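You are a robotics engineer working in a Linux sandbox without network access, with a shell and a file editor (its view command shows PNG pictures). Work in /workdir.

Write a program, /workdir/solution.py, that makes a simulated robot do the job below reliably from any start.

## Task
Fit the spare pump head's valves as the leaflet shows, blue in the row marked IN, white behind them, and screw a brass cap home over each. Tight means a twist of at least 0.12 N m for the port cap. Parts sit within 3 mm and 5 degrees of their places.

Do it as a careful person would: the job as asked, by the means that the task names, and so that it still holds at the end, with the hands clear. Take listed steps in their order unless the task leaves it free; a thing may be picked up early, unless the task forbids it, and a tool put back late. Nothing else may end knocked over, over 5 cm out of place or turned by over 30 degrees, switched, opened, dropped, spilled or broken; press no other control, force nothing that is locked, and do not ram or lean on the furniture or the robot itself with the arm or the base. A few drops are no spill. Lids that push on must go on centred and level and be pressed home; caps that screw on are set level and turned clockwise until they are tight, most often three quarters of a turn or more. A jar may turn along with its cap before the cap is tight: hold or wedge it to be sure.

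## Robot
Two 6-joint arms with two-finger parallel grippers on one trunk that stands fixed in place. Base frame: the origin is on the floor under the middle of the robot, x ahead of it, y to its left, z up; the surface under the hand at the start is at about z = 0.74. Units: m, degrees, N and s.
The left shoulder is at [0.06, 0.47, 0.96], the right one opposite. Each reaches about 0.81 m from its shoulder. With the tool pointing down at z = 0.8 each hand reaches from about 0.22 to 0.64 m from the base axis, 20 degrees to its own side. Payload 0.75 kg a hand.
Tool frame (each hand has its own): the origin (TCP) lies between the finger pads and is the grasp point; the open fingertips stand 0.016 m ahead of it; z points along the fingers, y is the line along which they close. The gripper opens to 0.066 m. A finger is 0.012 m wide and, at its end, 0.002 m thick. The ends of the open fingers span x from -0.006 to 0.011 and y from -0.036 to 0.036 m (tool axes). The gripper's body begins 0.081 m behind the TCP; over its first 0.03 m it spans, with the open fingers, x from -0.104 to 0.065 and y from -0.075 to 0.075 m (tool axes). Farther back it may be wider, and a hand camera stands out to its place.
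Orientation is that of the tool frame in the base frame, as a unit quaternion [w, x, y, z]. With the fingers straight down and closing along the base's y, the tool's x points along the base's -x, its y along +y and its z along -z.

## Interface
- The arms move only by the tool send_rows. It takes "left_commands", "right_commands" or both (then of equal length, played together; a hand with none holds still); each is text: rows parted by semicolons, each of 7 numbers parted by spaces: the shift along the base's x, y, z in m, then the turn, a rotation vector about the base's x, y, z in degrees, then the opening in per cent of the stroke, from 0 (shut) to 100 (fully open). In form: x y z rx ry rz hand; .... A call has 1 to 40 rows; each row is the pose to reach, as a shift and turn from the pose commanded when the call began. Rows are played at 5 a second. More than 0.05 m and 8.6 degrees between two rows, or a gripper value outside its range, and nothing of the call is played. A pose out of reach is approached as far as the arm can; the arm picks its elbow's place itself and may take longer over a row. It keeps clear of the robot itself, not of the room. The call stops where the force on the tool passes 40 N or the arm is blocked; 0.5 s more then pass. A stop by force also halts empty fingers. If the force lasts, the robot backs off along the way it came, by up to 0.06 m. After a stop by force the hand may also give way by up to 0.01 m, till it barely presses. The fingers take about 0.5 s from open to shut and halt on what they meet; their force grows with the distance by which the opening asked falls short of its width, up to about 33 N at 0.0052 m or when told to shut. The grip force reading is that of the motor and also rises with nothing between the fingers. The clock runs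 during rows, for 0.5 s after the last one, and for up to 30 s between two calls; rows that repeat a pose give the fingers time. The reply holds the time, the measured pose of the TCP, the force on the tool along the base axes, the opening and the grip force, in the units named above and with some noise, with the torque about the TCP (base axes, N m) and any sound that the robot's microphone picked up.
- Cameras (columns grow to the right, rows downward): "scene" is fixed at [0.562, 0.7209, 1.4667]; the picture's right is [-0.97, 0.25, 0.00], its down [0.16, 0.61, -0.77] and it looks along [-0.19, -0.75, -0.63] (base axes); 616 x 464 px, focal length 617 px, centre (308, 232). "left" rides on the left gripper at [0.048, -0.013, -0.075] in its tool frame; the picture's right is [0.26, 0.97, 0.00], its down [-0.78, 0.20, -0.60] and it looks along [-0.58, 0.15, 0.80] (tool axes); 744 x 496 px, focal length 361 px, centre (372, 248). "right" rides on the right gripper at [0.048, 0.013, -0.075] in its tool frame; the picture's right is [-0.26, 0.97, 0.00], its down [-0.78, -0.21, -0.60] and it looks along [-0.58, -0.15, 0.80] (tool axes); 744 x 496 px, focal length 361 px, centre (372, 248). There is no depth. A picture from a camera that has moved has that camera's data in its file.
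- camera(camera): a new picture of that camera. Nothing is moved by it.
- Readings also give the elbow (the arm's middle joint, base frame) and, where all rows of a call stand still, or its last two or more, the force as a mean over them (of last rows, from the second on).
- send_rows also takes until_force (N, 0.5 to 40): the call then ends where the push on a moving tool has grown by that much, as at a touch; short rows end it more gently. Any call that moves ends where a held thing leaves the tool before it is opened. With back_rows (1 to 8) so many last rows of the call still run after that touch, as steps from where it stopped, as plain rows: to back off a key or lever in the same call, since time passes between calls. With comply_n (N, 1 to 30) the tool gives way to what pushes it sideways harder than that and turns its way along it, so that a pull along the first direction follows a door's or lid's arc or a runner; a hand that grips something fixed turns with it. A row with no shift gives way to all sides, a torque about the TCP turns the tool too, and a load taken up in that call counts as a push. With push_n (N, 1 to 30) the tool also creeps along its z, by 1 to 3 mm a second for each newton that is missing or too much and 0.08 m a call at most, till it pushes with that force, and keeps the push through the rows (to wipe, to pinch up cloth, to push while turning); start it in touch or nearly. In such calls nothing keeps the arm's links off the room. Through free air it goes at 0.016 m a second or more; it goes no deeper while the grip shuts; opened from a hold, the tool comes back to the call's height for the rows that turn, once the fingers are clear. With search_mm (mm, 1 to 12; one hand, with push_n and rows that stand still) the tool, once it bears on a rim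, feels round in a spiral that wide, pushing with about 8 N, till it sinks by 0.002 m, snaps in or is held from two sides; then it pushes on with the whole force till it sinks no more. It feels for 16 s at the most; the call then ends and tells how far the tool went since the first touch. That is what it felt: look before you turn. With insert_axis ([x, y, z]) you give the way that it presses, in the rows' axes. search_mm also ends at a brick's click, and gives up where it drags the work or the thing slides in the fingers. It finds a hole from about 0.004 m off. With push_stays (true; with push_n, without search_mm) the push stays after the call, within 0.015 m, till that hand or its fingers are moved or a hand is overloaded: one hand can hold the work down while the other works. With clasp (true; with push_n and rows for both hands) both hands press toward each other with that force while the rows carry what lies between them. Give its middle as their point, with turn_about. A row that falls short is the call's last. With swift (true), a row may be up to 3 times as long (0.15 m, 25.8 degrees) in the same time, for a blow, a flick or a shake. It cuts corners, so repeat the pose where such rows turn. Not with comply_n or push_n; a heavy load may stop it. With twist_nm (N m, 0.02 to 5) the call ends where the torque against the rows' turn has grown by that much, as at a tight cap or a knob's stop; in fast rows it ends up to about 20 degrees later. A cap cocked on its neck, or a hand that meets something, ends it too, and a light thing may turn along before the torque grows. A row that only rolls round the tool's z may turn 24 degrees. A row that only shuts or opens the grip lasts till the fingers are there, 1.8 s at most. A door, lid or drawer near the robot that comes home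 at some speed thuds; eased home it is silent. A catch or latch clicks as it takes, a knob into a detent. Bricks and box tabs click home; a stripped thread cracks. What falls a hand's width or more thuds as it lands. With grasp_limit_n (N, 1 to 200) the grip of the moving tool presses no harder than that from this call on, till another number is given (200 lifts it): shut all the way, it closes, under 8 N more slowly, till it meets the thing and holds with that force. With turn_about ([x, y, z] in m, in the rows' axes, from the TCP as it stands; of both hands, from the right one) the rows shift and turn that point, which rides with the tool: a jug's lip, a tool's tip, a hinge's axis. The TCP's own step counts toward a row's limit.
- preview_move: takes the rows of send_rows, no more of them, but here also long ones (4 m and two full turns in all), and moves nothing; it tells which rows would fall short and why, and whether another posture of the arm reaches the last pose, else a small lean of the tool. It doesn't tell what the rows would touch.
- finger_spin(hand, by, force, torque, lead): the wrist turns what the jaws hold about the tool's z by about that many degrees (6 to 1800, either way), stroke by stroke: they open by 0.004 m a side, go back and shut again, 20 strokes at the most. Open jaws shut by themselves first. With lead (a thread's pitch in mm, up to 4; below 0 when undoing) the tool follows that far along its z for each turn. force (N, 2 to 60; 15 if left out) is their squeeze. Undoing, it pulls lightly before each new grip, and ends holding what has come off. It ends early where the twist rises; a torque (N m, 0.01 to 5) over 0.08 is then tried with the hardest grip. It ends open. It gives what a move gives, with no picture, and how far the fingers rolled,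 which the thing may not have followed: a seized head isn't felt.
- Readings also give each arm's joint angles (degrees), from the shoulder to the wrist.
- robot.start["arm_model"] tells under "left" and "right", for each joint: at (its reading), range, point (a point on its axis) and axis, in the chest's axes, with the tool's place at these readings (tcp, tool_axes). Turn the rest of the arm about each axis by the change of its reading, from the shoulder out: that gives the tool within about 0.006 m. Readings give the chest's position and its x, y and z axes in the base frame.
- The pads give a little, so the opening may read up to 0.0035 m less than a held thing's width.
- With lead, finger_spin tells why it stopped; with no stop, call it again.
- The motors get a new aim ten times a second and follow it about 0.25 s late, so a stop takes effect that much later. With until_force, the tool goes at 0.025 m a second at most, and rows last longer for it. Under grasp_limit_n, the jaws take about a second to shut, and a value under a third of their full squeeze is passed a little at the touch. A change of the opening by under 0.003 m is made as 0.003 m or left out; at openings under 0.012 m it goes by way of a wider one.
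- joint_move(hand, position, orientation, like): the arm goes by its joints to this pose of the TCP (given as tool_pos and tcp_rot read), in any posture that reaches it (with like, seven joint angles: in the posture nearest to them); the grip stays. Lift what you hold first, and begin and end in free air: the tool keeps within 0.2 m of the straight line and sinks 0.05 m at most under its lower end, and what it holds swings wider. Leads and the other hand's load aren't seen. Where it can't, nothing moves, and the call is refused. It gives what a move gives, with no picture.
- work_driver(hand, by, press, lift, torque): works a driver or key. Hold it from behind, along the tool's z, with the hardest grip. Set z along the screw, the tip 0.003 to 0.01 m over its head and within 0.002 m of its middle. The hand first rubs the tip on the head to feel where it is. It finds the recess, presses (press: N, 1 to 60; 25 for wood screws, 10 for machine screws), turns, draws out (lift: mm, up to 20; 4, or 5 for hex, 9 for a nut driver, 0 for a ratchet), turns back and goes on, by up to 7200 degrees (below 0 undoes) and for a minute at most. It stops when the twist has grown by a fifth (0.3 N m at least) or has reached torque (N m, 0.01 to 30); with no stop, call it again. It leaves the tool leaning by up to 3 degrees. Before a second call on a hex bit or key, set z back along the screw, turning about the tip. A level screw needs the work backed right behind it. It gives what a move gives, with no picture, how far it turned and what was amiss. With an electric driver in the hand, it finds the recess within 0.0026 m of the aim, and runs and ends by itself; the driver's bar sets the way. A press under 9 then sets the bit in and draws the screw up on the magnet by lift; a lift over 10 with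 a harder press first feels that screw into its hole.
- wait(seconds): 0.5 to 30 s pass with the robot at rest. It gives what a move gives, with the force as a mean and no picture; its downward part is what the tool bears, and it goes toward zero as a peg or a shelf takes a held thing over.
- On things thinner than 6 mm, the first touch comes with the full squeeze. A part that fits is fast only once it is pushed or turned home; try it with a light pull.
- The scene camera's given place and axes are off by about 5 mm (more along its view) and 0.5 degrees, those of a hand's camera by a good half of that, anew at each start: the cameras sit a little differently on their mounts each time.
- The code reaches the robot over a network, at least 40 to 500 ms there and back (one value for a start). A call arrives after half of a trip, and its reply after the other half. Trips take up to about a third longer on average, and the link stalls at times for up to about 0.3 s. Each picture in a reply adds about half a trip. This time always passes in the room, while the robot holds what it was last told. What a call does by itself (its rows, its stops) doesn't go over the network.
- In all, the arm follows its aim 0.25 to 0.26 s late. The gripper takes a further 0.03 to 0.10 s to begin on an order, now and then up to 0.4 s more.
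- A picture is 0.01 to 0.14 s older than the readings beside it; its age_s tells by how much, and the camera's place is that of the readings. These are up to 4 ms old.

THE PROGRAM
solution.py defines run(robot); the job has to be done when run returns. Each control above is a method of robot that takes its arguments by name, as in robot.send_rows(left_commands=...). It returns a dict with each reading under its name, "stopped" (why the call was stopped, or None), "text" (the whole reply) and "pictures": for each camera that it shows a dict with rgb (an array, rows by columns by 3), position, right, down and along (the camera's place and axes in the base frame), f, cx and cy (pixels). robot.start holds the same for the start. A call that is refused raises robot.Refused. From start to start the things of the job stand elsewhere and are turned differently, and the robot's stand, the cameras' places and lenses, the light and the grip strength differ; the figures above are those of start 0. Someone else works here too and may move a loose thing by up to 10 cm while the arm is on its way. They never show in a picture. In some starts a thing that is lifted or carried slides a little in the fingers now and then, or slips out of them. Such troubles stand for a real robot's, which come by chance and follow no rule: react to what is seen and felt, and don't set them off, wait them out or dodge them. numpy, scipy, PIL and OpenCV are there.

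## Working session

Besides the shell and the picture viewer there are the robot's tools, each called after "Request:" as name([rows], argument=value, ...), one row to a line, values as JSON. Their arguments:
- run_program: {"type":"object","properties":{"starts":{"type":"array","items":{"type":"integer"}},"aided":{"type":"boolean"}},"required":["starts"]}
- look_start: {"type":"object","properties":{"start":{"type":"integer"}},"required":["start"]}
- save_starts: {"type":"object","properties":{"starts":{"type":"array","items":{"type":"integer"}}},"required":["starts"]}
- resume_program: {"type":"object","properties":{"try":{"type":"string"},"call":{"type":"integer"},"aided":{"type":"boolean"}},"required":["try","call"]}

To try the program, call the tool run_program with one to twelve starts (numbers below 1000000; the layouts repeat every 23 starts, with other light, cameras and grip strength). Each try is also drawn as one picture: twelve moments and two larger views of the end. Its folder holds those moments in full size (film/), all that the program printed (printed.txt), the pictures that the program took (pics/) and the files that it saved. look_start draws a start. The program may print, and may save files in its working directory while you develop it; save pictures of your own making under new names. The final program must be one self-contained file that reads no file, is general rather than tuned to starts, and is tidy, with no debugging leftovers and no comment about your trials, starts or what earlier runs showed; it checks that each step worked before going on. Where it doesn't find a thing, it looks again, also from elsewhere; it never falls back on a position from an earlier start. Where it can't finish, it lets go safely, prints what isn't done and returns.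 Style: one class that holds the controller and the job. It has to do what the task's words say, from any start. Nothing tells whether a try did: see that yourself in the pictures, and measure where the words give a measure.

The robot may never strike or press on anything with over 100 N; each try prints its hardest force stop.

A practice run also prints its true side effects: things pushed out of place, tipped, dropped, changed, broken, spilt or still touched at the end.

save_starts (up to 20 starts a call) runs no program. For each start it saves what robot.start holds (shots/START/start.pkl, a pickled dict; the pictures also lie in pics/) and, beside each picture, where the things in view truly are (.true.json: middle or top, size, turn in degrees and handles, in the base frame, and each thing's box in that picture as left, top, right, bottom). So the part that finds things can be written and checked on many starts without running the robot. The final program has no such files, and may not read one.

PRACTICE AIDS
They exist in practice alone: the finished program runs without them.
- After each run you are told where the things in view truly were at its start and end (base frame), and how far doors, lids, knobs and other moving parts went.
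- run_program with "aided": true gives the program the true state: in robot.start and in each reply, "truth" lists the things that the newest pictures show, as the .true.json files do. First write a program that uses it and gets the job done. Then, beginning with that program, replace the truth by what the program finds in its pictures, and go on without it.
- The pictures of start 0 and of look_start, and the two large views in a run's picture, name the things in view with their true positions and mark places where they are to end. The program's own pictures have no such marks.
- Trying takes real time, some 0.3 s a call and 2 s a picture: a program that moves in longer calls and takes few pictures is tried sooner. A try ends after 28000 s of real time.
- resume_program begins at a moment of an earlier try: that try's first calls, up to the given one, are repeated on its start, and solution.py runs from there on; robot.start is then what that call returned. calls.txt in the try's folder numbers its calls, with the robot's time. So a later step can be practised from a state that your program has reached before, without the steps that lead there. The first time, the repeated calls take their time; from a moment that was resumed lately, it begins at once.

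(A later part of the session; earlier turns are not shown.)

```bash
cd /workdir; grep -v miss runs/018_start0/log.txt | awk '$1>=25' | cut -c1-150 | grep -v 'fit valve False 0.[0-3]' | head -75; echo ...; tail -12 runs/018_start0/log.txt | cut -c1-170
```

```text
  26 #12    l  7 tip [-141.2 16.6 87.1] h102.3 t38.9 w30.0 F [-11.8 6.3 2.0] Tz 0.02
  26 #13   look 5
  26 #13   sight False 0.00 0 [0.0 0.0 0.0 0.0 0.0 0.0]
  26 #13   fit valve True 0.70 156 [-154.6 70.5 -0.3] yaw 0.0 lean 0.2 moved [0.1 0.2 -0.0 -0.8 3.1 0.1]
  26 #13   fit cap_o False 0.31 114 [-369.6 38.4 1.0] yaw 41.7 lean 0.1 moved [-0.1 -0.1 41.7 -9.6 1.9 1.0]
  29 #14    l  5 tip [-153.1 69.0 22.4] h102.5 t38.9 w30.0 F [-16.7 9.9 4.1] Tz 0.0
  29 #15   look 6
  29 #15   sight False 0.00 0 [0.0 0.0 0.0 0.0 0.0 0.0]
  29 #15   fit valve True 0.73 155 [-154.5 71.7 0.8] yaw 0.0 lean 0.2 moved [0.2 0.1 -0.0 0.0 1.2 1.1]
  31 #16    l  1 tip [-153.9 71.4 21.2] h102.5 t39.0 w30.0 F [-17.8 11.8 3.2] Tz -0.05
  32 #17    l  0 tip [-155.0 71.5 21.3] h102.3 t39.1 w13.5 F [-13.4 9.7 3.1] Tz 0.01
  32 #18   look 7
  32 #18   sight False 0.00 0 [0.0 0.0 0.0 0.0 0.0 0.0]
  32 #18   fit valve True 0.67 113 [-155.5 72.2 0.8] yaw 102.5 lean 0.2 moved [0.2 -0.0 0.0 0.7 0.8 0.0]
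  35 #19    l  11 tip [-47.9 -27.5 72.5] h59.4 t39.0 w13.5 F [3.1 -1.2 2.3] Tz -0.19
  35 #20   look 8
  35 #20   sight True 0.58 411 [0.2 -0.2 -0.1 -1.5 -0.7 -0.5]
  35 #20   fit valve True 0.64 112 [-49.2 -27.7 51.6] yaw 59.5 lean 0.5 moved [0.0 -0.2 -0.0 -0.3 -0.1 0.0]
  35 #20   fit valve True 0.71 112 [-49.5 -28.5 52.5] yaw 59.5 lean 2.2 moved [0.2 -2.0 -0.0 -1.2 -0.3 1.0]
  37 #21    l  1 tip [-45.4 -24.0 64.0] h59.4 t37.2 w13.5 F [-10.3 6.9 2.0] Tz 0.15
  38 #22    l  1 tip [-45.8 -25.8 61.3] h59.4 t36.9 w13.5 F [6.8 -5.0 0.2] Tz -0.2
  39 #23    l  1 tip [-47.5 -23.5 63.6] h59.7 t37.1 w13.5 F [-4.8 3.0 -2.3] Tz 0.03
  40 #24    l  1 tip [-48.2 -24.2 62.8] h59.6 t37.1 w13.5 F [10.1 -6.9 -4.0] Tz 0.0
  42 #25    l  4 tip [-46.9 -24.3 46.8] h59.8 t37.3 w13.5 F [-6.4 2.4 4.2] Tz -0.18
  43 #26    l  0 tip [-46.6 -25.2 43.2] h59.7 t36.9 w18.8 F [-10.9 7.7 5.1] Tz 0.11
  44 #27    l  3 tip [-59.3 -42.8 83.9] h59.3 t38.7 w18.4 F [11.8 -6.1 -3.9] Tz -0.15
  44 #28   look 9
  44 #28   sight True 0.60 439 [0.0 -0.1 0.0 -0.3 -0.2 0.6]
  44 #28   fit visib True 0.73 75 [-47.8 -24.9 19.6] yaw 0.0 lean 0.7 moved [0.7 0.1 0.0 0.2 0.1 -0.4]
  44 #28 CHECKPOINT blue valve[1, 2]
  44 #28 PLAN left blue valve [-140.0 14.5] port 2 tilt 27.0 pick 102 place 96 cost 0.09
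  48 #29    l  8 tip [-133.7 -17.2 85.1] h102.2 t27.3 w29.5 F [-11.6 8.3 1.7] Tz -0.05
  48 #30   look 10
  48 #30   sight False 0.53 91 [0.0 0.0 0.0 0.0 0.0 0.0]
  48 #30   fit valve True 0.77 154 [-142.0 18.3 -1.5] yaw 0.0 lean 0.1 moved [0.1 0.0 0.0 -1.9 3.9 -1.4]
  48 #30   fit cap_o False 0.25 162 [-370.0 37.2 1.0] yaw 41.1 lean 0.1 moved [0.0 -0.1 41.1 -8.5 6.7 1.0]
  51 #31    l  4 tip [-141.4 17.2 20.2] h102.3 t27.2 w29.5 F [-15.3 9.0 2.4] Tz -0.04
  51 #32   look 11
  51 #32   sight False 0.00 0 [0.0 0.0 0.0 0.0 0.0 0.0]
  51 #32   fit valve True 0.71 155 [-141.8 17.3 -0.5] yaw 0.0 lean 0.1 moved [0.1 -0.0 0.0 0.2 -1.0 1.0]
  53 #33    l  0 tip [-142.2 18.6 20.5] h102.2 t27.3 w13.3 F [-15.6 9.2 3.2] Tz -0.01
  53 #34   look 12
  53 #34   sight False 0.00 0 [0.0 0.0 0.0 0.0 0.0 0.0]
  53 #34   fit valve True 0.67 110 [-142.3 17.8 0.2] yaw 102.4 lean 0.3 moved [0.1 -0.2 -0.0 0.6 0.4 0.7]
  56 #35    l  11 tip [43.9 -25.7 71.2] h95.6 t27.1 w13.3 F [3.0 -2.1 3.3] Tz 0.06
  56 #36   look 13
  56 #36   sight True 0.62 328 [-0.3 0.2 0.1 -0.2 -1.0 -1.1]
  56 #36   fit valve True 0.68 110 [43.6 -27.8 49.7] yaw 95.9 lean 0.4 moved [0.0 -0.2 -0.0 -0.1 -0.0 0.0]
  56 #36   fit valve True 0.71 110 [43.6 -27.9 50.0] yaw 95.8 lean 0.6 moved [0.2 -0.8 0.0 -0.2 -0.0 0.3]
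  58 #37    l  1 tip [45.7 -24.8 62.5] h96.0 t27.2 w13.3 F [-7.5 9.8 2.3] Tz 0.01
  59 #38    l  1 tip [46.9 -23.9 63.7] h95.7 t27.0 w13.3 F [-7.9 11.4 1.0] Tz -0.06
  60 #39    l  1 tip [48.1 -23.5 64.0] h95.7 t27.1 w13.3 F [6.8 -8.7 -2.5] Tz 0.03
  61 #40    l  1 tip [48.5 -23.2 64.3] h95.7 t27.2 w13.1 F [8.0 -10.0 -2.4] Tz 0.08
  62 #41    l  1 tip [48.2 -23.9 63.1] h95.5 t27.2 w13.1 F [8.5 -11.3 -2.7] Tz 0.12
  64 #42    l  4 tip [47.9 -24.3 43.6] h95.4 t27.3 w13.1 F [3.2 -2.4 5.1] Tz 0.07
  65 #43    l  0 tip [48.2 -24.9 42.4] h95.4 t27.3 w18.2 F [0.6 -0.2 8.7] Tz 0.03
  66 #44    l  3 tip [50.4 -44.8 81.9] h95.7 t27.0 w18.1 F [7.8 -11.2 -3.5] Tz 0.06
  66 #45   look 14
  66 #45   sight True 0.67 348 [-0.0 0.0 -0.0 0.1 -0.5 0.0]
  66 #45   fit visib True 0.72 79 [47.9 -25.2 19.6] yaw 0.0 lean 0.1 moved [0.0 0.1 0.0 -0.1 -0.2 -0.4]
  66 #45 CHECKPOINT blue valve[1]
  66 #45 PLAN left blue valve [-149.9 -49.7] port 1 tilt 18.0 pick 104 place 90 cost 0.04
  70 #46    l  8 tip [-144.1 -70.9 81.6] h104.5 t18.2 w30.0 F [-11.9 7.6 0.1] Tz 0.01
  70 #47   look 15
  70 #47   sight True 0.60 148 [0.1 -0.2 0.0 0.2 1.1 0.8]
  70 #47   fit valve True 0.77 155 [-151.1 -48.5 -1.5] yaw 0.0 lean 0.3 moved [0.1 0.2 -0.0 -1.1 1.3 -1.4]
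  70 #47   fit cap_o False 0.19 149 [-287.9 -104.1 0.2] yaw -1.8 lean 0.1 moved [-0.1 -0.0 -1.8 -4.4 1.9 0.2]
  70 #47   fit cap_o False 0.22 153 [-370.3 -52.0 1.3] yaw 40.7 lean 0.1 moved [0.0 -0.1 40.7 -8.8 6.0 1.3]
  74 #48    l  4 tip [-152.6 -47.1 20.4] h104.7 t18.2 w30.0 F [-11.1 6.1 2.8] Tz 0.01
  74 #49   look 16
  74 #49   sight False 0.00 0 [0.0 0.0 0.0 0.0 0.0 0.0]
  74 #49   fit valve True 0.71 153 [-150.7 -48.7 -1.0] yaw 0.0 lean 0.2 moved [-0.1 0.1 -0.0 0.4 -0.3 0.5]
  75 #50    l  1 tip [-151.2 -48.8 17.2] h104.8 t18.1 w30.0 F [13.1 -7.0 -5.3] Tz 0.0
  76 #51    l  1 tip [-150.4 -48.2 19.5] h104.5 t18.0 w30.0 F [-2.8 2.0 -4.9] Tz -0.02
  77 #52    l  0 tip [-150.6 -47.7 20.6] h104.5 t18.1 w13.5 F [6.7 -3.2 0.7] Tz -0.01
...
 108 #73         miss [0.0 -0.2 0.2 -0.4 0.2 0.5] q [45.0 35.0 99.0 -19.0 33.0 40.0]
 109 #74    r  0 tip [174.1 66.3 19.8] h150.6 t17.9 w13.5 F [3.5 4.6 0.7] Tz 0.06
 109 #75   look 23
 109 #75   sight False 0.00 0 [0.0 0.0 0.0 0.0 0.0 0.0]
 109 #75   fit valve True 0.53 106 [174.1 66.8 -1.3] yaw 150.7 lean 0.3 moved [-0.2 -0.1 0.0 -0.1 -0.6 -0.5]
 112 #76    r  12 tip [50.7 23.8 66.5] h-159.4 t17.0 w13.5 F [-10.8 -9.4 0.7] Tz 0.03
 112 #76         miss [-0.4 0.9 -0.1 1.4 -0.8 -4.5] q [44.0 51.0 56.0 6.0 58.0 -27.0]
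 112 #77   look 24
 112 #77   sight True 0.63 255 [-0.2 -0.0 0.2 0.9 -0.3 2.0]
 112 #77   fit valve False 0.40 106 [51.7 23.8 47.5] yaw -159.1 lean 1.0 moved [-0.1 0.1 -0.0 -0.3 -0.0 0.1]
 112 #77   fit valve False 0.48 106 [52.6 24.1 48.3] yaw -159.1 lean 1.6 moved [-1.3 0.6 -0.0 -1.2 0.0 0.8]
 112 #77 SETBACK the white valve is no longer held as it was
```

View /workdir/runs/018_start18/film.png

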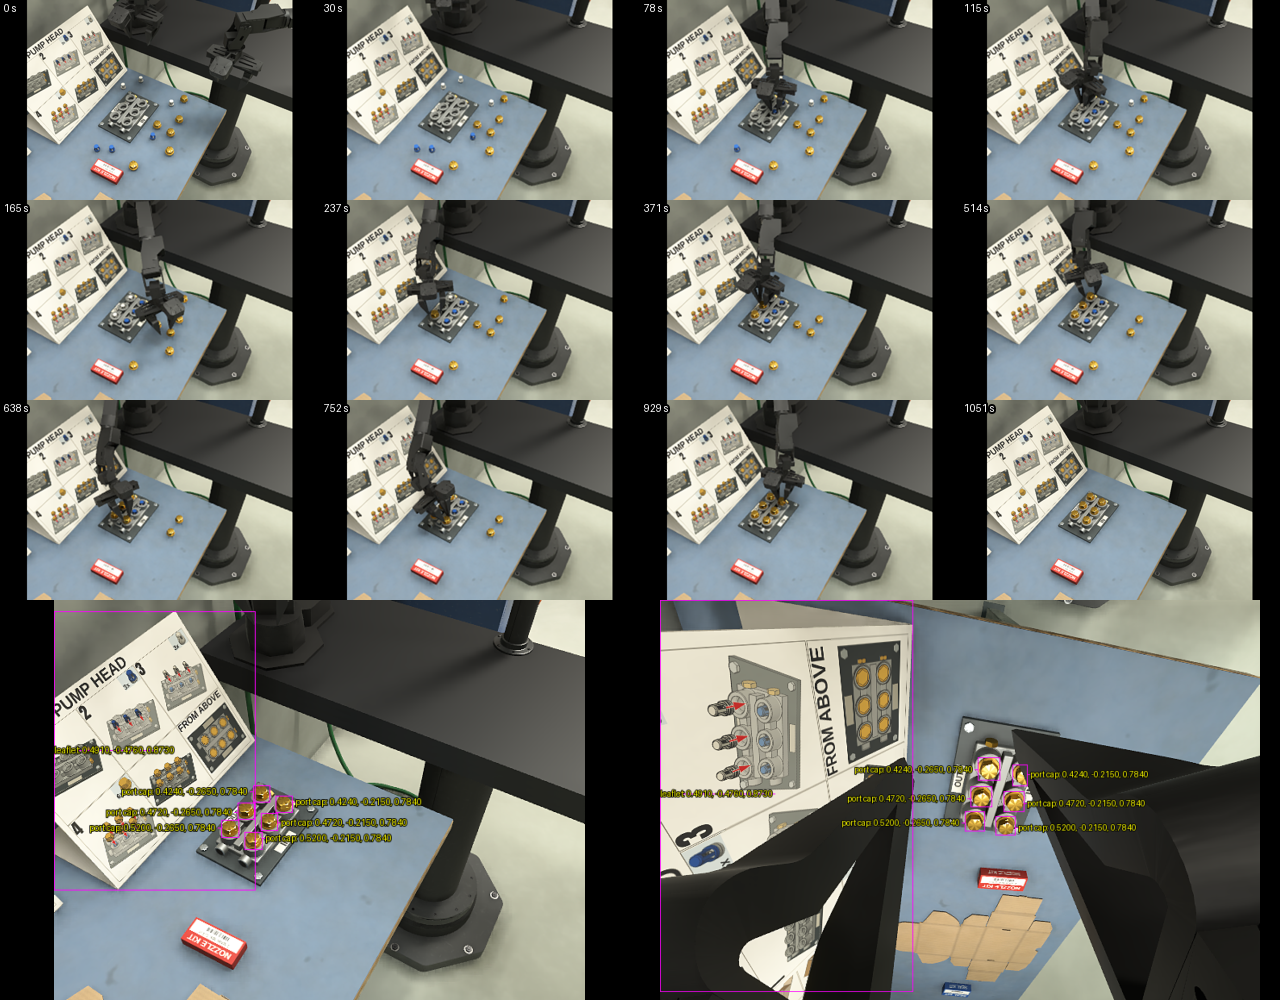

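```bash
cd /workdir; wc -l dev/*.py; cat dev/p1_vision.py
```

```text
    11 dev/a1.py
    15 dev/a2.py
     2 dev/build.py
    14 dev/c1.py
    34 dev/c2.py
    41 dev/c3.py
    24 dev/c4.py
     8 dev/c5.py
    25 dev/cal1.py
    88 dev/cal2.py
    66 dev/cal3.py
    36 dev/cal4.py
   241 dev/ctl.py
    30 dev/d0.py
    12 dev/d1.py
    23 dev/d2.py
    15 dev/d3.py
    16 dev/dbg.py
    46 dev/exp.py
     7 dev/f1.py
    62 dev/f2.py
    17 dev/g1.py
    15 dev/j1.py
    28 dev/kin.py
    17 dev/l1.py
    36 dev/lib.py
     9 dev/m.py
  1085 dev/main.py
    14 dev/mont.py
   348 dev/p1_vision.py
   737 dev/p2_job.py
    16 dev/plan_test.py
     6 dev/t1.py
    23 dev/truth.py
   278 dev/vis.py
    69 dev/wrap.py
     9 dev/z.py
  3523 total
"""Fits the spare pump head's six valves and screws a brass cap home over each.

Places are kept in the pump head's frame: the origin on the bench under its middle, x along the rows of ports and y
away from the robot. A stance is the place of the fingertips, the heading that the tool leans towards, and its tilt.
The arms are soft and their readings are off, so each arm's model is corrected whenever its camera sees the head.
"""
import itertools
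from collections import namedtuple
from types import SimpleNamespace

import cv2
import numpy as np
from scipy import ndimage, optimize

MM, RAD = 0.001, np.pi / 180
UP = np.array([0.0, 0, 1])

BENCH_HEIGHT = 0.74
RIM = 40 * MM
PLATE = np.array([97, 69]) * MM
PORTS = np.array([[x, y, 0] for y in (-25, 25) for x in (-48, 0, 48)]) * MM


def frame(turn=(0, 0, 0), shift=(0, 0, 0)):
    """4x4 transform from a rotation vector (radians) and a shift."""
    out = np.eye(4)
    out[:3, :3] = cv2.Rodrigues(np.array(turn, float))[0]
    out[:3, 3] = shift
    return out


def nudge(x):
    return frame(x[:3], x[3:6])


def twist_of(pose):
    """Inverse of nudge."""
    r = pose[:3, :3]
    axis = np.array([r[2, 1] - r[1, 2], r[0, 2] - r[2, 0], r[1, 0] - r[0, 1]]) / 2
    sine, cosine = np.linalg.norm(axis), (np.trace(r) - 1) / 2
    if cosine < -0.99:
        return np.r_[cv2.Rodrigues(r)[0].ravel(), pose[:3, 3]]
    return np.r_[axis * np.arctan2(sine, cosine) / max(sine, 1e-12), pose[:3, 3]]


def inv(pose):
    out = np.eye(4)
    out[:3, :3] = pose[:3, :3].T
    out[:3, 3] = -pose[:3, :3].T @ pose[:3, 3]
    return out


def apply(pose, points):
    return np.asarray(points) @ pose[:3, :3].T + pose[:3, 3]


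def make_view(picture):
    rgb = picture["rgb"].astype(np.float32)
    pose = np.eye(4)
    pose[:3] = np.array([picture[k] for k in ("right", "down", "along", "position")]).T
    return SimpleNamespace(rgb=rgb, log=np.log(cv2.GaussianBlur(rgb, (0, 0), 0.7) + 25), pose=pose, f=picture["f"],
                           centre=np.array([picture["cx"], picture["cy"]]) - 0.5,
                           hidden=np.zeros(rgb.shape[:2], np.uint8), oriented=None)


def project(view, points):
    return points[..., :2] / np.maximum(points[..., 2:], 1e-3) * view.f + view.centre


def sample(image, uv):
    uv = uv.astype(np.float32)
    return cv2.remap(image, uv[..., 0], uv[..., 1], cv2.INTER_LINEAR, borderMode=cv2.BORDER_REPLICATE)


def masked_mean(image, mask):
    return cv2.filter2D(image.astype(np.float32), -1, (mask / mask.sum()).astype(np.float32))


def circle(radius, z, count=40, centre=(0, 0)):
    """Edge samples as rows of point and tangent, anticlockwise from above."""
    a = np.arange(count) * 2 * np.pi / count
    return np.c_[centre[0] + radius * np.cos(a), centre[1] + radius * np.sin(a), np.full(count, z),
                 -np.sin(a), np.cos(a), np.zeros(count)]


def segment(a, b, count):
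    a, b = np.array(a, float), np.array(b, float)
    along = np.linspace(0.08, 0.92, count)[:, None]
    return np.c_[a + (b - a) * along, np.tile((b - a) / np.linalg.norm(b - a), (count, 1))]


def polygon(corners, count):
    return np.vstack([segment(a, b, count) for a, b in zip(corners, np.roll(corners, -1, 0))])


def facing(edges, eye):
    """How far the eye lies outside each sample of an anticlockwise, level outline."""
    return (eye[0] - edges[:, 0]) * edges[:, 4] - (eye[1] - edges[:, 1]) * edges[:, 3]


def behind(edges, eye, centre, radius, low, high):
    """Which samples an upright cylinder hides from the eye."""
    start, way = edges[:, :3], eye - edges[:, :3]
    rise = np.where(np.abs(way[:, 2]) < 1e-9, 1e-9, way[:, 2])
    first, last = np.sort([(low - start[:, 2]) / rise, (high - start[:, 2]) / rise], axis=0)
    first, last = np.maximum(first, 0), np.minimum(last, 1)
    offset = np.asarray(centre)[:2] - start[:, :2]
    nearest = np.clip((offset * way[:, :2]).sum(1) / ((way[:, :2] ** 2).sum(1) + 1e-12), first, last)
    return (last > first) & (np.linalg.norm(way[:, :2] * nearest[:, None] - offset, axis=1) < radius)


def rectangle(x, y0, y1, z):
    return np.array([[-x, y0, z], [x, y0, z], [x, y1, z], [-x, y1, z]]) * MM


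def head_outline(eye, capped=()):
    """The pump head's edges that an eye at this place of the head's frame can see."""
    rims = [circle(18 * MM, RIM, 44, port) for port in PORTS]
    rims += [circle(12.5 * MM, RIM, 36, port) for i, port in enumerate(PORTS) if i not in capped]
    plate = polygon(rectangle(97, -69, 69, 8), 20)
    low = np.vstack([plate[facing(plate, eye) < 0], polygon(rectangle(25, -66, -50, 8), 9),
                     polygon(rectangle(25, 50, 66, 8), 9)])
    for x, y in itertools.product((-0.06, -0.03, 0, 0.03, 0.06), (-0.025, 0.025)):
        low = low[~behind(low, eye, (x, y), 0.025, 0.009, 0.038)]
    edges = np.vstack(rims + [low])
    for i in capped:
        edges = edges[~behind(edges, eye, PORTS[i], 15.5 * MM, 0.0405, 0.054)]
    return edges


def near_side(eye, radius, z, count):
    edges = circle(radius * MM, z * MM, count)
    return edges[facing(edges, eye) > 0]


def flanks(eye, radius, low, high, count):
    """The two upright lines that bound a cylinder as the eye sees it."""
    towards, half = np.arctan2(eye[1], eye[0]), np.arccos(min(1, radius * MM / np.hypot(*eye[:2])))
    feet = [radius * np.array([np.cos(towards + turn), np.sin(towards + turn)]) for turn in (-half, half)]
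    return np.vstack([segment(np.r_[foot, low] * MM, np.r_[foot, high] * MM, count) for foot in feet])


def cap_outline(eye):
    """A cap's visible edges in its own frame: origin under the stub, x through a corner of the hexagon."""
    angle, flat = np.arange(12) * np.pi / 6, np.arange(12) % 2
    radius = np.where(flat, 11, 12.7) * MM
    crown = np.c_[radius * np.cos(angle), radius * np.sin(angle), np.where(flat, 22, 21) * MM]
    front = (crown[1::2, :2] * (eye[:2] - crown[1::2, :2])).sum(1) > 0
    corners = [segment([*crown[2 * i, :2], 10 * MM], crown[2 * i], 7) for i in range(6) if front[i] or front[i - 1]]
    flange = circle(15 * MM, 9 * MM, 64)
    stub = np.vstack([near_side(eye, 12.2, 2.5, 40)])
    return np.vstack([polygon(crown, 4), *corners, flange[~behind(flange, eye, (0, 0), 12.5 * MM, 0.010, 0.022)],
                      near_side(eye, 14.7, 7.2, 48), stub[~behind(stub, eye, (0, 0), 15.3 * MM, 0.007, 0.009)]])


def valve_outline(eye):
    """A valve's visible edges in its own frame: origin under the base."""
    ring = circle(10 * MM, 9.4 * MM, 48)
    lower = np.vstack([ring, near_side(eye, 7.4, 9.8, 24), near_side(eye, 9.9, 6.6, 32), near_side(eye, 9.6, 3, 32),
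                       flanks(eye, 7.4, 11, 24, 6), flanks(eye, 10, 4, 9, 3)])
    return np.vstack([circle(7.45 * MM, 24.9 * MM, 48), near_side(eye, 6.3, 26, 24),
                      lower[~behind(lower, eye, (0, 0), 7.3 * MM, 0.010, 0.026)]])


def in_picture(view, edges, pose):
    """Points (camera frame), pixels and picture normals of the samples that the view shows."""
    points = apply(pose, edges[:, :3])
    uv = project(view, points)
    height, width = view.hidden.shape
    keep = np.flatnonzero((points[:, 2] > 0.012) & (uv > 3).all(1) & (uv < [width - 4, height - 4]).all(1))
    keep = keep[view.hidden[uv[keep, 1].astype(int), uv[keep, 0].astype(int)] == 0]
    tangent = project(view, points[keep] + 1e-5 * edges[keep, 3:6] @ pose[:3, :3].T) - uv[keep]
    tangent /= np.linalg.norm(tangent, axis=1, keepdims=True) + 1e-12
    return edges[keep], points[keep], uv[keep], np.c_[tangent[:, 1], -tangent[:, 0]]


def edge_peaks(view, uv, normal, reach):
    """Offsets along the normals at which the picture has an edge, with strengths from 0 to 1."""
    steps = np.arange(-reach - 1, reach + 1.01, 0.5)
    line = uv[:, None] + normal[:, None] * steps[:, None]
    side = normal[:, None, ::-1] * [1, -1]
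    profile = sum(sample(view.log, line + side * k) for k in (-2, -1, 0, 1, 2)) / 5
    slope = np.sqrt(((profile[:, 2:] - profile[:, :-2]) ** 2).mean(2))
    left, mid, right = slope[:, :-2], slope[:, 1:-1], slope[:, 2:]
    peak = (mid > left) & (mid >= right)
    offset = steps[2:-2] + np.where(peak, 0.25 * (left - right) / np.minimum(left - 2 * mid + right, -1e-9), 0)
    return offset, peak * mid ** 2 / (mid ** 2 + 0.04 ** 2)


def fit_outline(view, outline, guess, spread, start=None, blurs=(2.5, 2, 1.5, 1, 0.8, 0.8)):
    """Refine a thing's pose in the camera frame on the picture's edges.

    spread holds the guess's standard deviations: turns, then shifts, in the thing's frame.
    """
    pose = guess if start is None else start
    prior = np.diag(1 / np.square(spread))
    for blur in blurs:
        edges, points, uv, normal = in_picture(view, outline(inv(pose)[:3, 3]), pose)
        if len(edges) < 12:
            return SimpleNamespace(pose=guess, score=0, share=0, count=0, info=prior * 0)
        pull = np.c_[normal, -(normal * points[:, :2]).sum(1) / points[:, 2]] * view.f / points[:, 2:] @ pose[:3, :3]
        jacobian = np.c_[np.cross(edges[:, :3], pull), pull]
        offset, strength = edge_peaks(view, uv, normal, np.ceil(2.5 * blur))
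        home, step = twist_of(inv(pose) @ guess), np.zeros(6)
        for _ in range(6):
            weight = strength * np.exp(-0.5 * ((offset - (jacobian @ step)[:, None]) / blur) ** 2)
            total = weight.sum(1)
            miss, trust = (weight * offset).sum(1) / (total + 1e-9), total / (total + 0.3)
            info = jacobian.T @ (jacobian * trust[:, None]) / (2 * blur) ** 2
            step = np.linalg.solve(info + prior, jacobian.T @ (trust * miss) / (2 * blur) ** 2 + prior @ home)
        pose = pose @ nudge(step)
    hits = weight.max(1)
    home = twist_of(inv(pose) @ guess)
    return SimpleNamespace(pose=pose, score=hits.sum() - 0.25 * len(hits) - 0.5 * home @ prior @ home,
                           share=hits.mean(), count=len(hits), info=info)


def oriented_edges(grey, blur=1.0):
    """Twelve maps of edge strength, one for each direction of the normal."""
    grey = cv2.GaussianBlur(grey, (0, 0), blur)
    gx, gy = cv2.Sobel(grey, -1, 1, 0) / 8, cv2.Sobel(grey, -1, 0, 1) / 8
    power = gx * gx + gy * gy + 1e-9
    maps = []
    for angle in np.arange(12) * np.pi / 12:
        match = (gx * np.float32(np.cos(angle)) + gy * np.float32(np.sin(angle))) ** 2 / power
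        match = np.square(np.square(match)) * power / (power + 0.015 ** 2)
        match = cv2.GaussianBlur(cv2.dilate(match, np.ones((3, 3))), (0, 0), 1.0)
        maps.append(match - cv2.blur(match, (25, 25)))
    return np.array(maps)


def direction_bin(normal):
    return np.round(np.arctan2(normal[:, 1], normal[:, 0]) * 12 / np.pi).astype(int) % 12


def find_head(view, camera, table):
    """Search a whole picture for the six rims. Returns the best fit and its pose in the camera's parent frame."""
    cell = 1.5 * MM
    x, y = np.meshgrid(np.arange(0.1, 0.9, cell), np.arange(-0.65, 0.65, cell))
    uv = project(view, apply(inv(camera), np.dstack([x, y, np.full(x.shape, table + RIM)])))
    top = sample(view.log.mean(2), uv)
    rho = np.hypot(*np.mgrid[-15:16, -15:16]) * cell
    rim, bore, around = (rho > 0.013) & (rho < 0.0175), rho < 0.0115, (rho > 0.019) & (rho < 0.0225)
    level = masked_mean(top, rim)
    rough = np.sqrt(np.maximum(masked_mean(top * top, rim) - level ** 2, 0))
    ring = np.clip((level - np.maximum(masked_mean(top, bore), masked_mean(top, around) - 0.1)) / (rough + 0.1), 0, 2)
    ring = cv2.dilate(ring * ((uv > 0) & (uv < view.hidden.shape[::-1])).all(2), np.ones((3, 3)))
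    found = []
    for yaw in np.radians(np.arange(0, 180, 3)):
        shifts = np.round(apply(frame((0, 0, yaw)), PORTS)[:, :2] / cell).astype(int)
        total = sum(np.roll(ring, (-dy, -dx), (0, 1)) for dx, dy in shifts)
        at = np.unravel_index(total.argmax(), total.shape)
        found.append((total[at], yaw, x[at], y[at]))
    fits = []
    for _, yaw, px, py in sorted(found, reverse=True)[:5]:
        guess = inv(camera) @ frame((0, 0, yaw), (px, py, table))
        fits.append(fit_outline(view, head_outline, guess, [0.02, 0.02, 0.05, 0.005, 0.005, 0.008]))
    return max(fits, key=lambda fit: fit.score)


def search_outline(view, outline, guess, spread, reach, tries=3):
    """Like fit_outline, but first slides the outline over the picture by up to reach pixels."""
    _, points, uv, normal = in_picture(view, outline(inv(guess)[:3, 3]), guess)
    if len(uv) < 12:
        return fit_outline(view, outline, guess, spread)
    low = np.floor(uv.min(0)).astype(int) - reach - 14
    size = np.ceil(uv.max(0)).astype(int) + reach + 15 - low
    grid = np.dstack(np.meshgrid(np.arange(size[0]), np.arange(size[1]))) + low
    maps = oriented_edges(sample(view.log.mean(2), grid)) * (sample(view.hidden, grid) == 0)
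    votes = sum(maps[k, v - reach:v + reach + 1, u - reach:u + reach + 1]
                for k, (u, v) in zip(direction_bin(normal), np.round(uv - low).astype(int)))
    peaks = np.argwhere(votes == ndimage.maximum_filter(votes, 5))
    peaks = peaks[np.argsort(-votes[tuple(peaks.T)])[:tries], ::-1] - reach
    metres = np.median(points[:, 2]) / view.f
    starts = [guess] + [frame(shift=np.r_[peak * metres, 0]) @ guess for peak in peaks if np.abs(peak).max() > 2]
    return max((fit_outline(view, outline, guess, spread, start) for start in starts), key=lambda fit: fit.score)


def finger_outline(width):
    """Silhouette edges of both fingers in the tool's frame."""
    lines = [([-1.8, -0.13, 15.5], [7.85, -0.13, 15.5], 10), ([-1.8, -0.13, 15.5], [-16.2, 3.8, -25], 24),
             ([7.85, 2.47, 15.5], [14.1, 15.4, -15], 24)]
    place = lambda p, side: (np.array(p) * MM + [0, width / 2, 0]) * [1, side, 1]
    return np.vstack([segment(place(a, side), place(b, side), n) for a, b, n in lines for side in (-1, 1)])


def hide_fingers(view, mount, width):
    """Mark the part of a hand camera's picture that the fingers cover."""
    hull = np.array([[-1.8, -0.1, 15.5], [7.85, -0.1, 15.5], [7.85, 2.5, 15.5], [-29, 7.4, -61], [17.5, 22.5, -32],
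                     [27, 5, -45], [31, 5, -58], [31, 25, -58], [27, 25, -45], [-20, 40, -61]]) * MM
    for side in (-1, 1):
        uv = project(view, apply(inv(mount), (hull + [0, width / 2, 0]) * [1, side, 1]))
        cv2.fillConvexPoly(view.hidden, cv2.convexHull(np.round(uv).astype(np.int32)), 1)
    view.hidden = cv2.dilate(view.hidden, np.ones((9, 9)))


def in_port(outline, base):
    """The outline of a part whose base lies at this height in a port, less what the port's wall hides."""
    def visible(eye):
        edges = outline(eye)
        share = (RIM - base - edges[:, 2]) / (eye[2] - edges[:, 2])
        at_rim = edges[:, :2] + (eye[:2] - edges[:, :2]) * share[:, None]
        return edges[(share < 0) | (np.hypot(*at_rim.T) < 12 * MM)]
    return visible


def colours_at(view, points):
    """Logarithmic colours at a grid of points in the head's frame, and which of them the picture shows."""
    local = apply(inv(view.pose), points)
    uv = project(view, local)
    shown = (local[..., 2] > 0.02) & ((uv > 1) & (uv < np.array(view.hidden.shape[::-1]) - 2)).all(-1)
    return sample(view.log, uv), shown & (sample(view.hidden, uv) == 0)


def level_grid(xs, ys, z):
    x, y = np.meshgrid(xs, ys)
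    return np.dstack([x, y, np.full(x.shape, z)])


def label_vote(view):
    """Positive where the labels say that the row nearer to the robot is IN, which is the shorter word."""
    vote = 0
    for side in (-1, 1):
        points = level_grid(np.arange(-22, 22.1, 0.5) * MM, side * np.arange(54.5, 61.6, 0.5) * MM, 8 * MM)
        colour, shown = colours_at(view, points)
        eye, flat = view.pose[:3, 3], points.reshape(-1, 3)
        if not shown.all() or any(behind(flat, eye, port, 22 * MM, 0.009, RIM).any() for port in PORTS):
            continue
        grey, across = colour.mean((0, 2)), np.abs(points[0, :, 0]) / MM
        paper = np.median(grey[across > 18])
        middle, outer = paper - grey[across < 8].mean(), paper - grey[(across > 10.5) & (across < 14)].mean()
        if middle > 0.1:
            vote += side * np.clip(outer / middle - 0.45, -0.5, 0.5)
    return vote


def leaflet_foot(view):
    """The clearest straight edge from bench to paper behind the head, as strength, normal and distance."""
    best = (0, None, None)
    distances = np.arange(0.1, 0.3, 2 * MM)
    for turn in np.radians(np.arange(-24, 25)):
        points = apply(frame((0, 0, turn)), level_grid(np.arange(-0.2, 0.2, 4 * MM), distances, 0))
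        colour, shown = colours_at(view, points)
        red = colour[..., 0]
        step = (np.clip(red[3:] - red[:-3], -0.4, 0.4) * (shown[3:] & shown[:-3])).mean(1)
        if step.max() > best[0]:
            best = (step.max(), np.array([-np.sin(turn), np.cos(turn), 0]), distances[step.argmax()])
    return best
```

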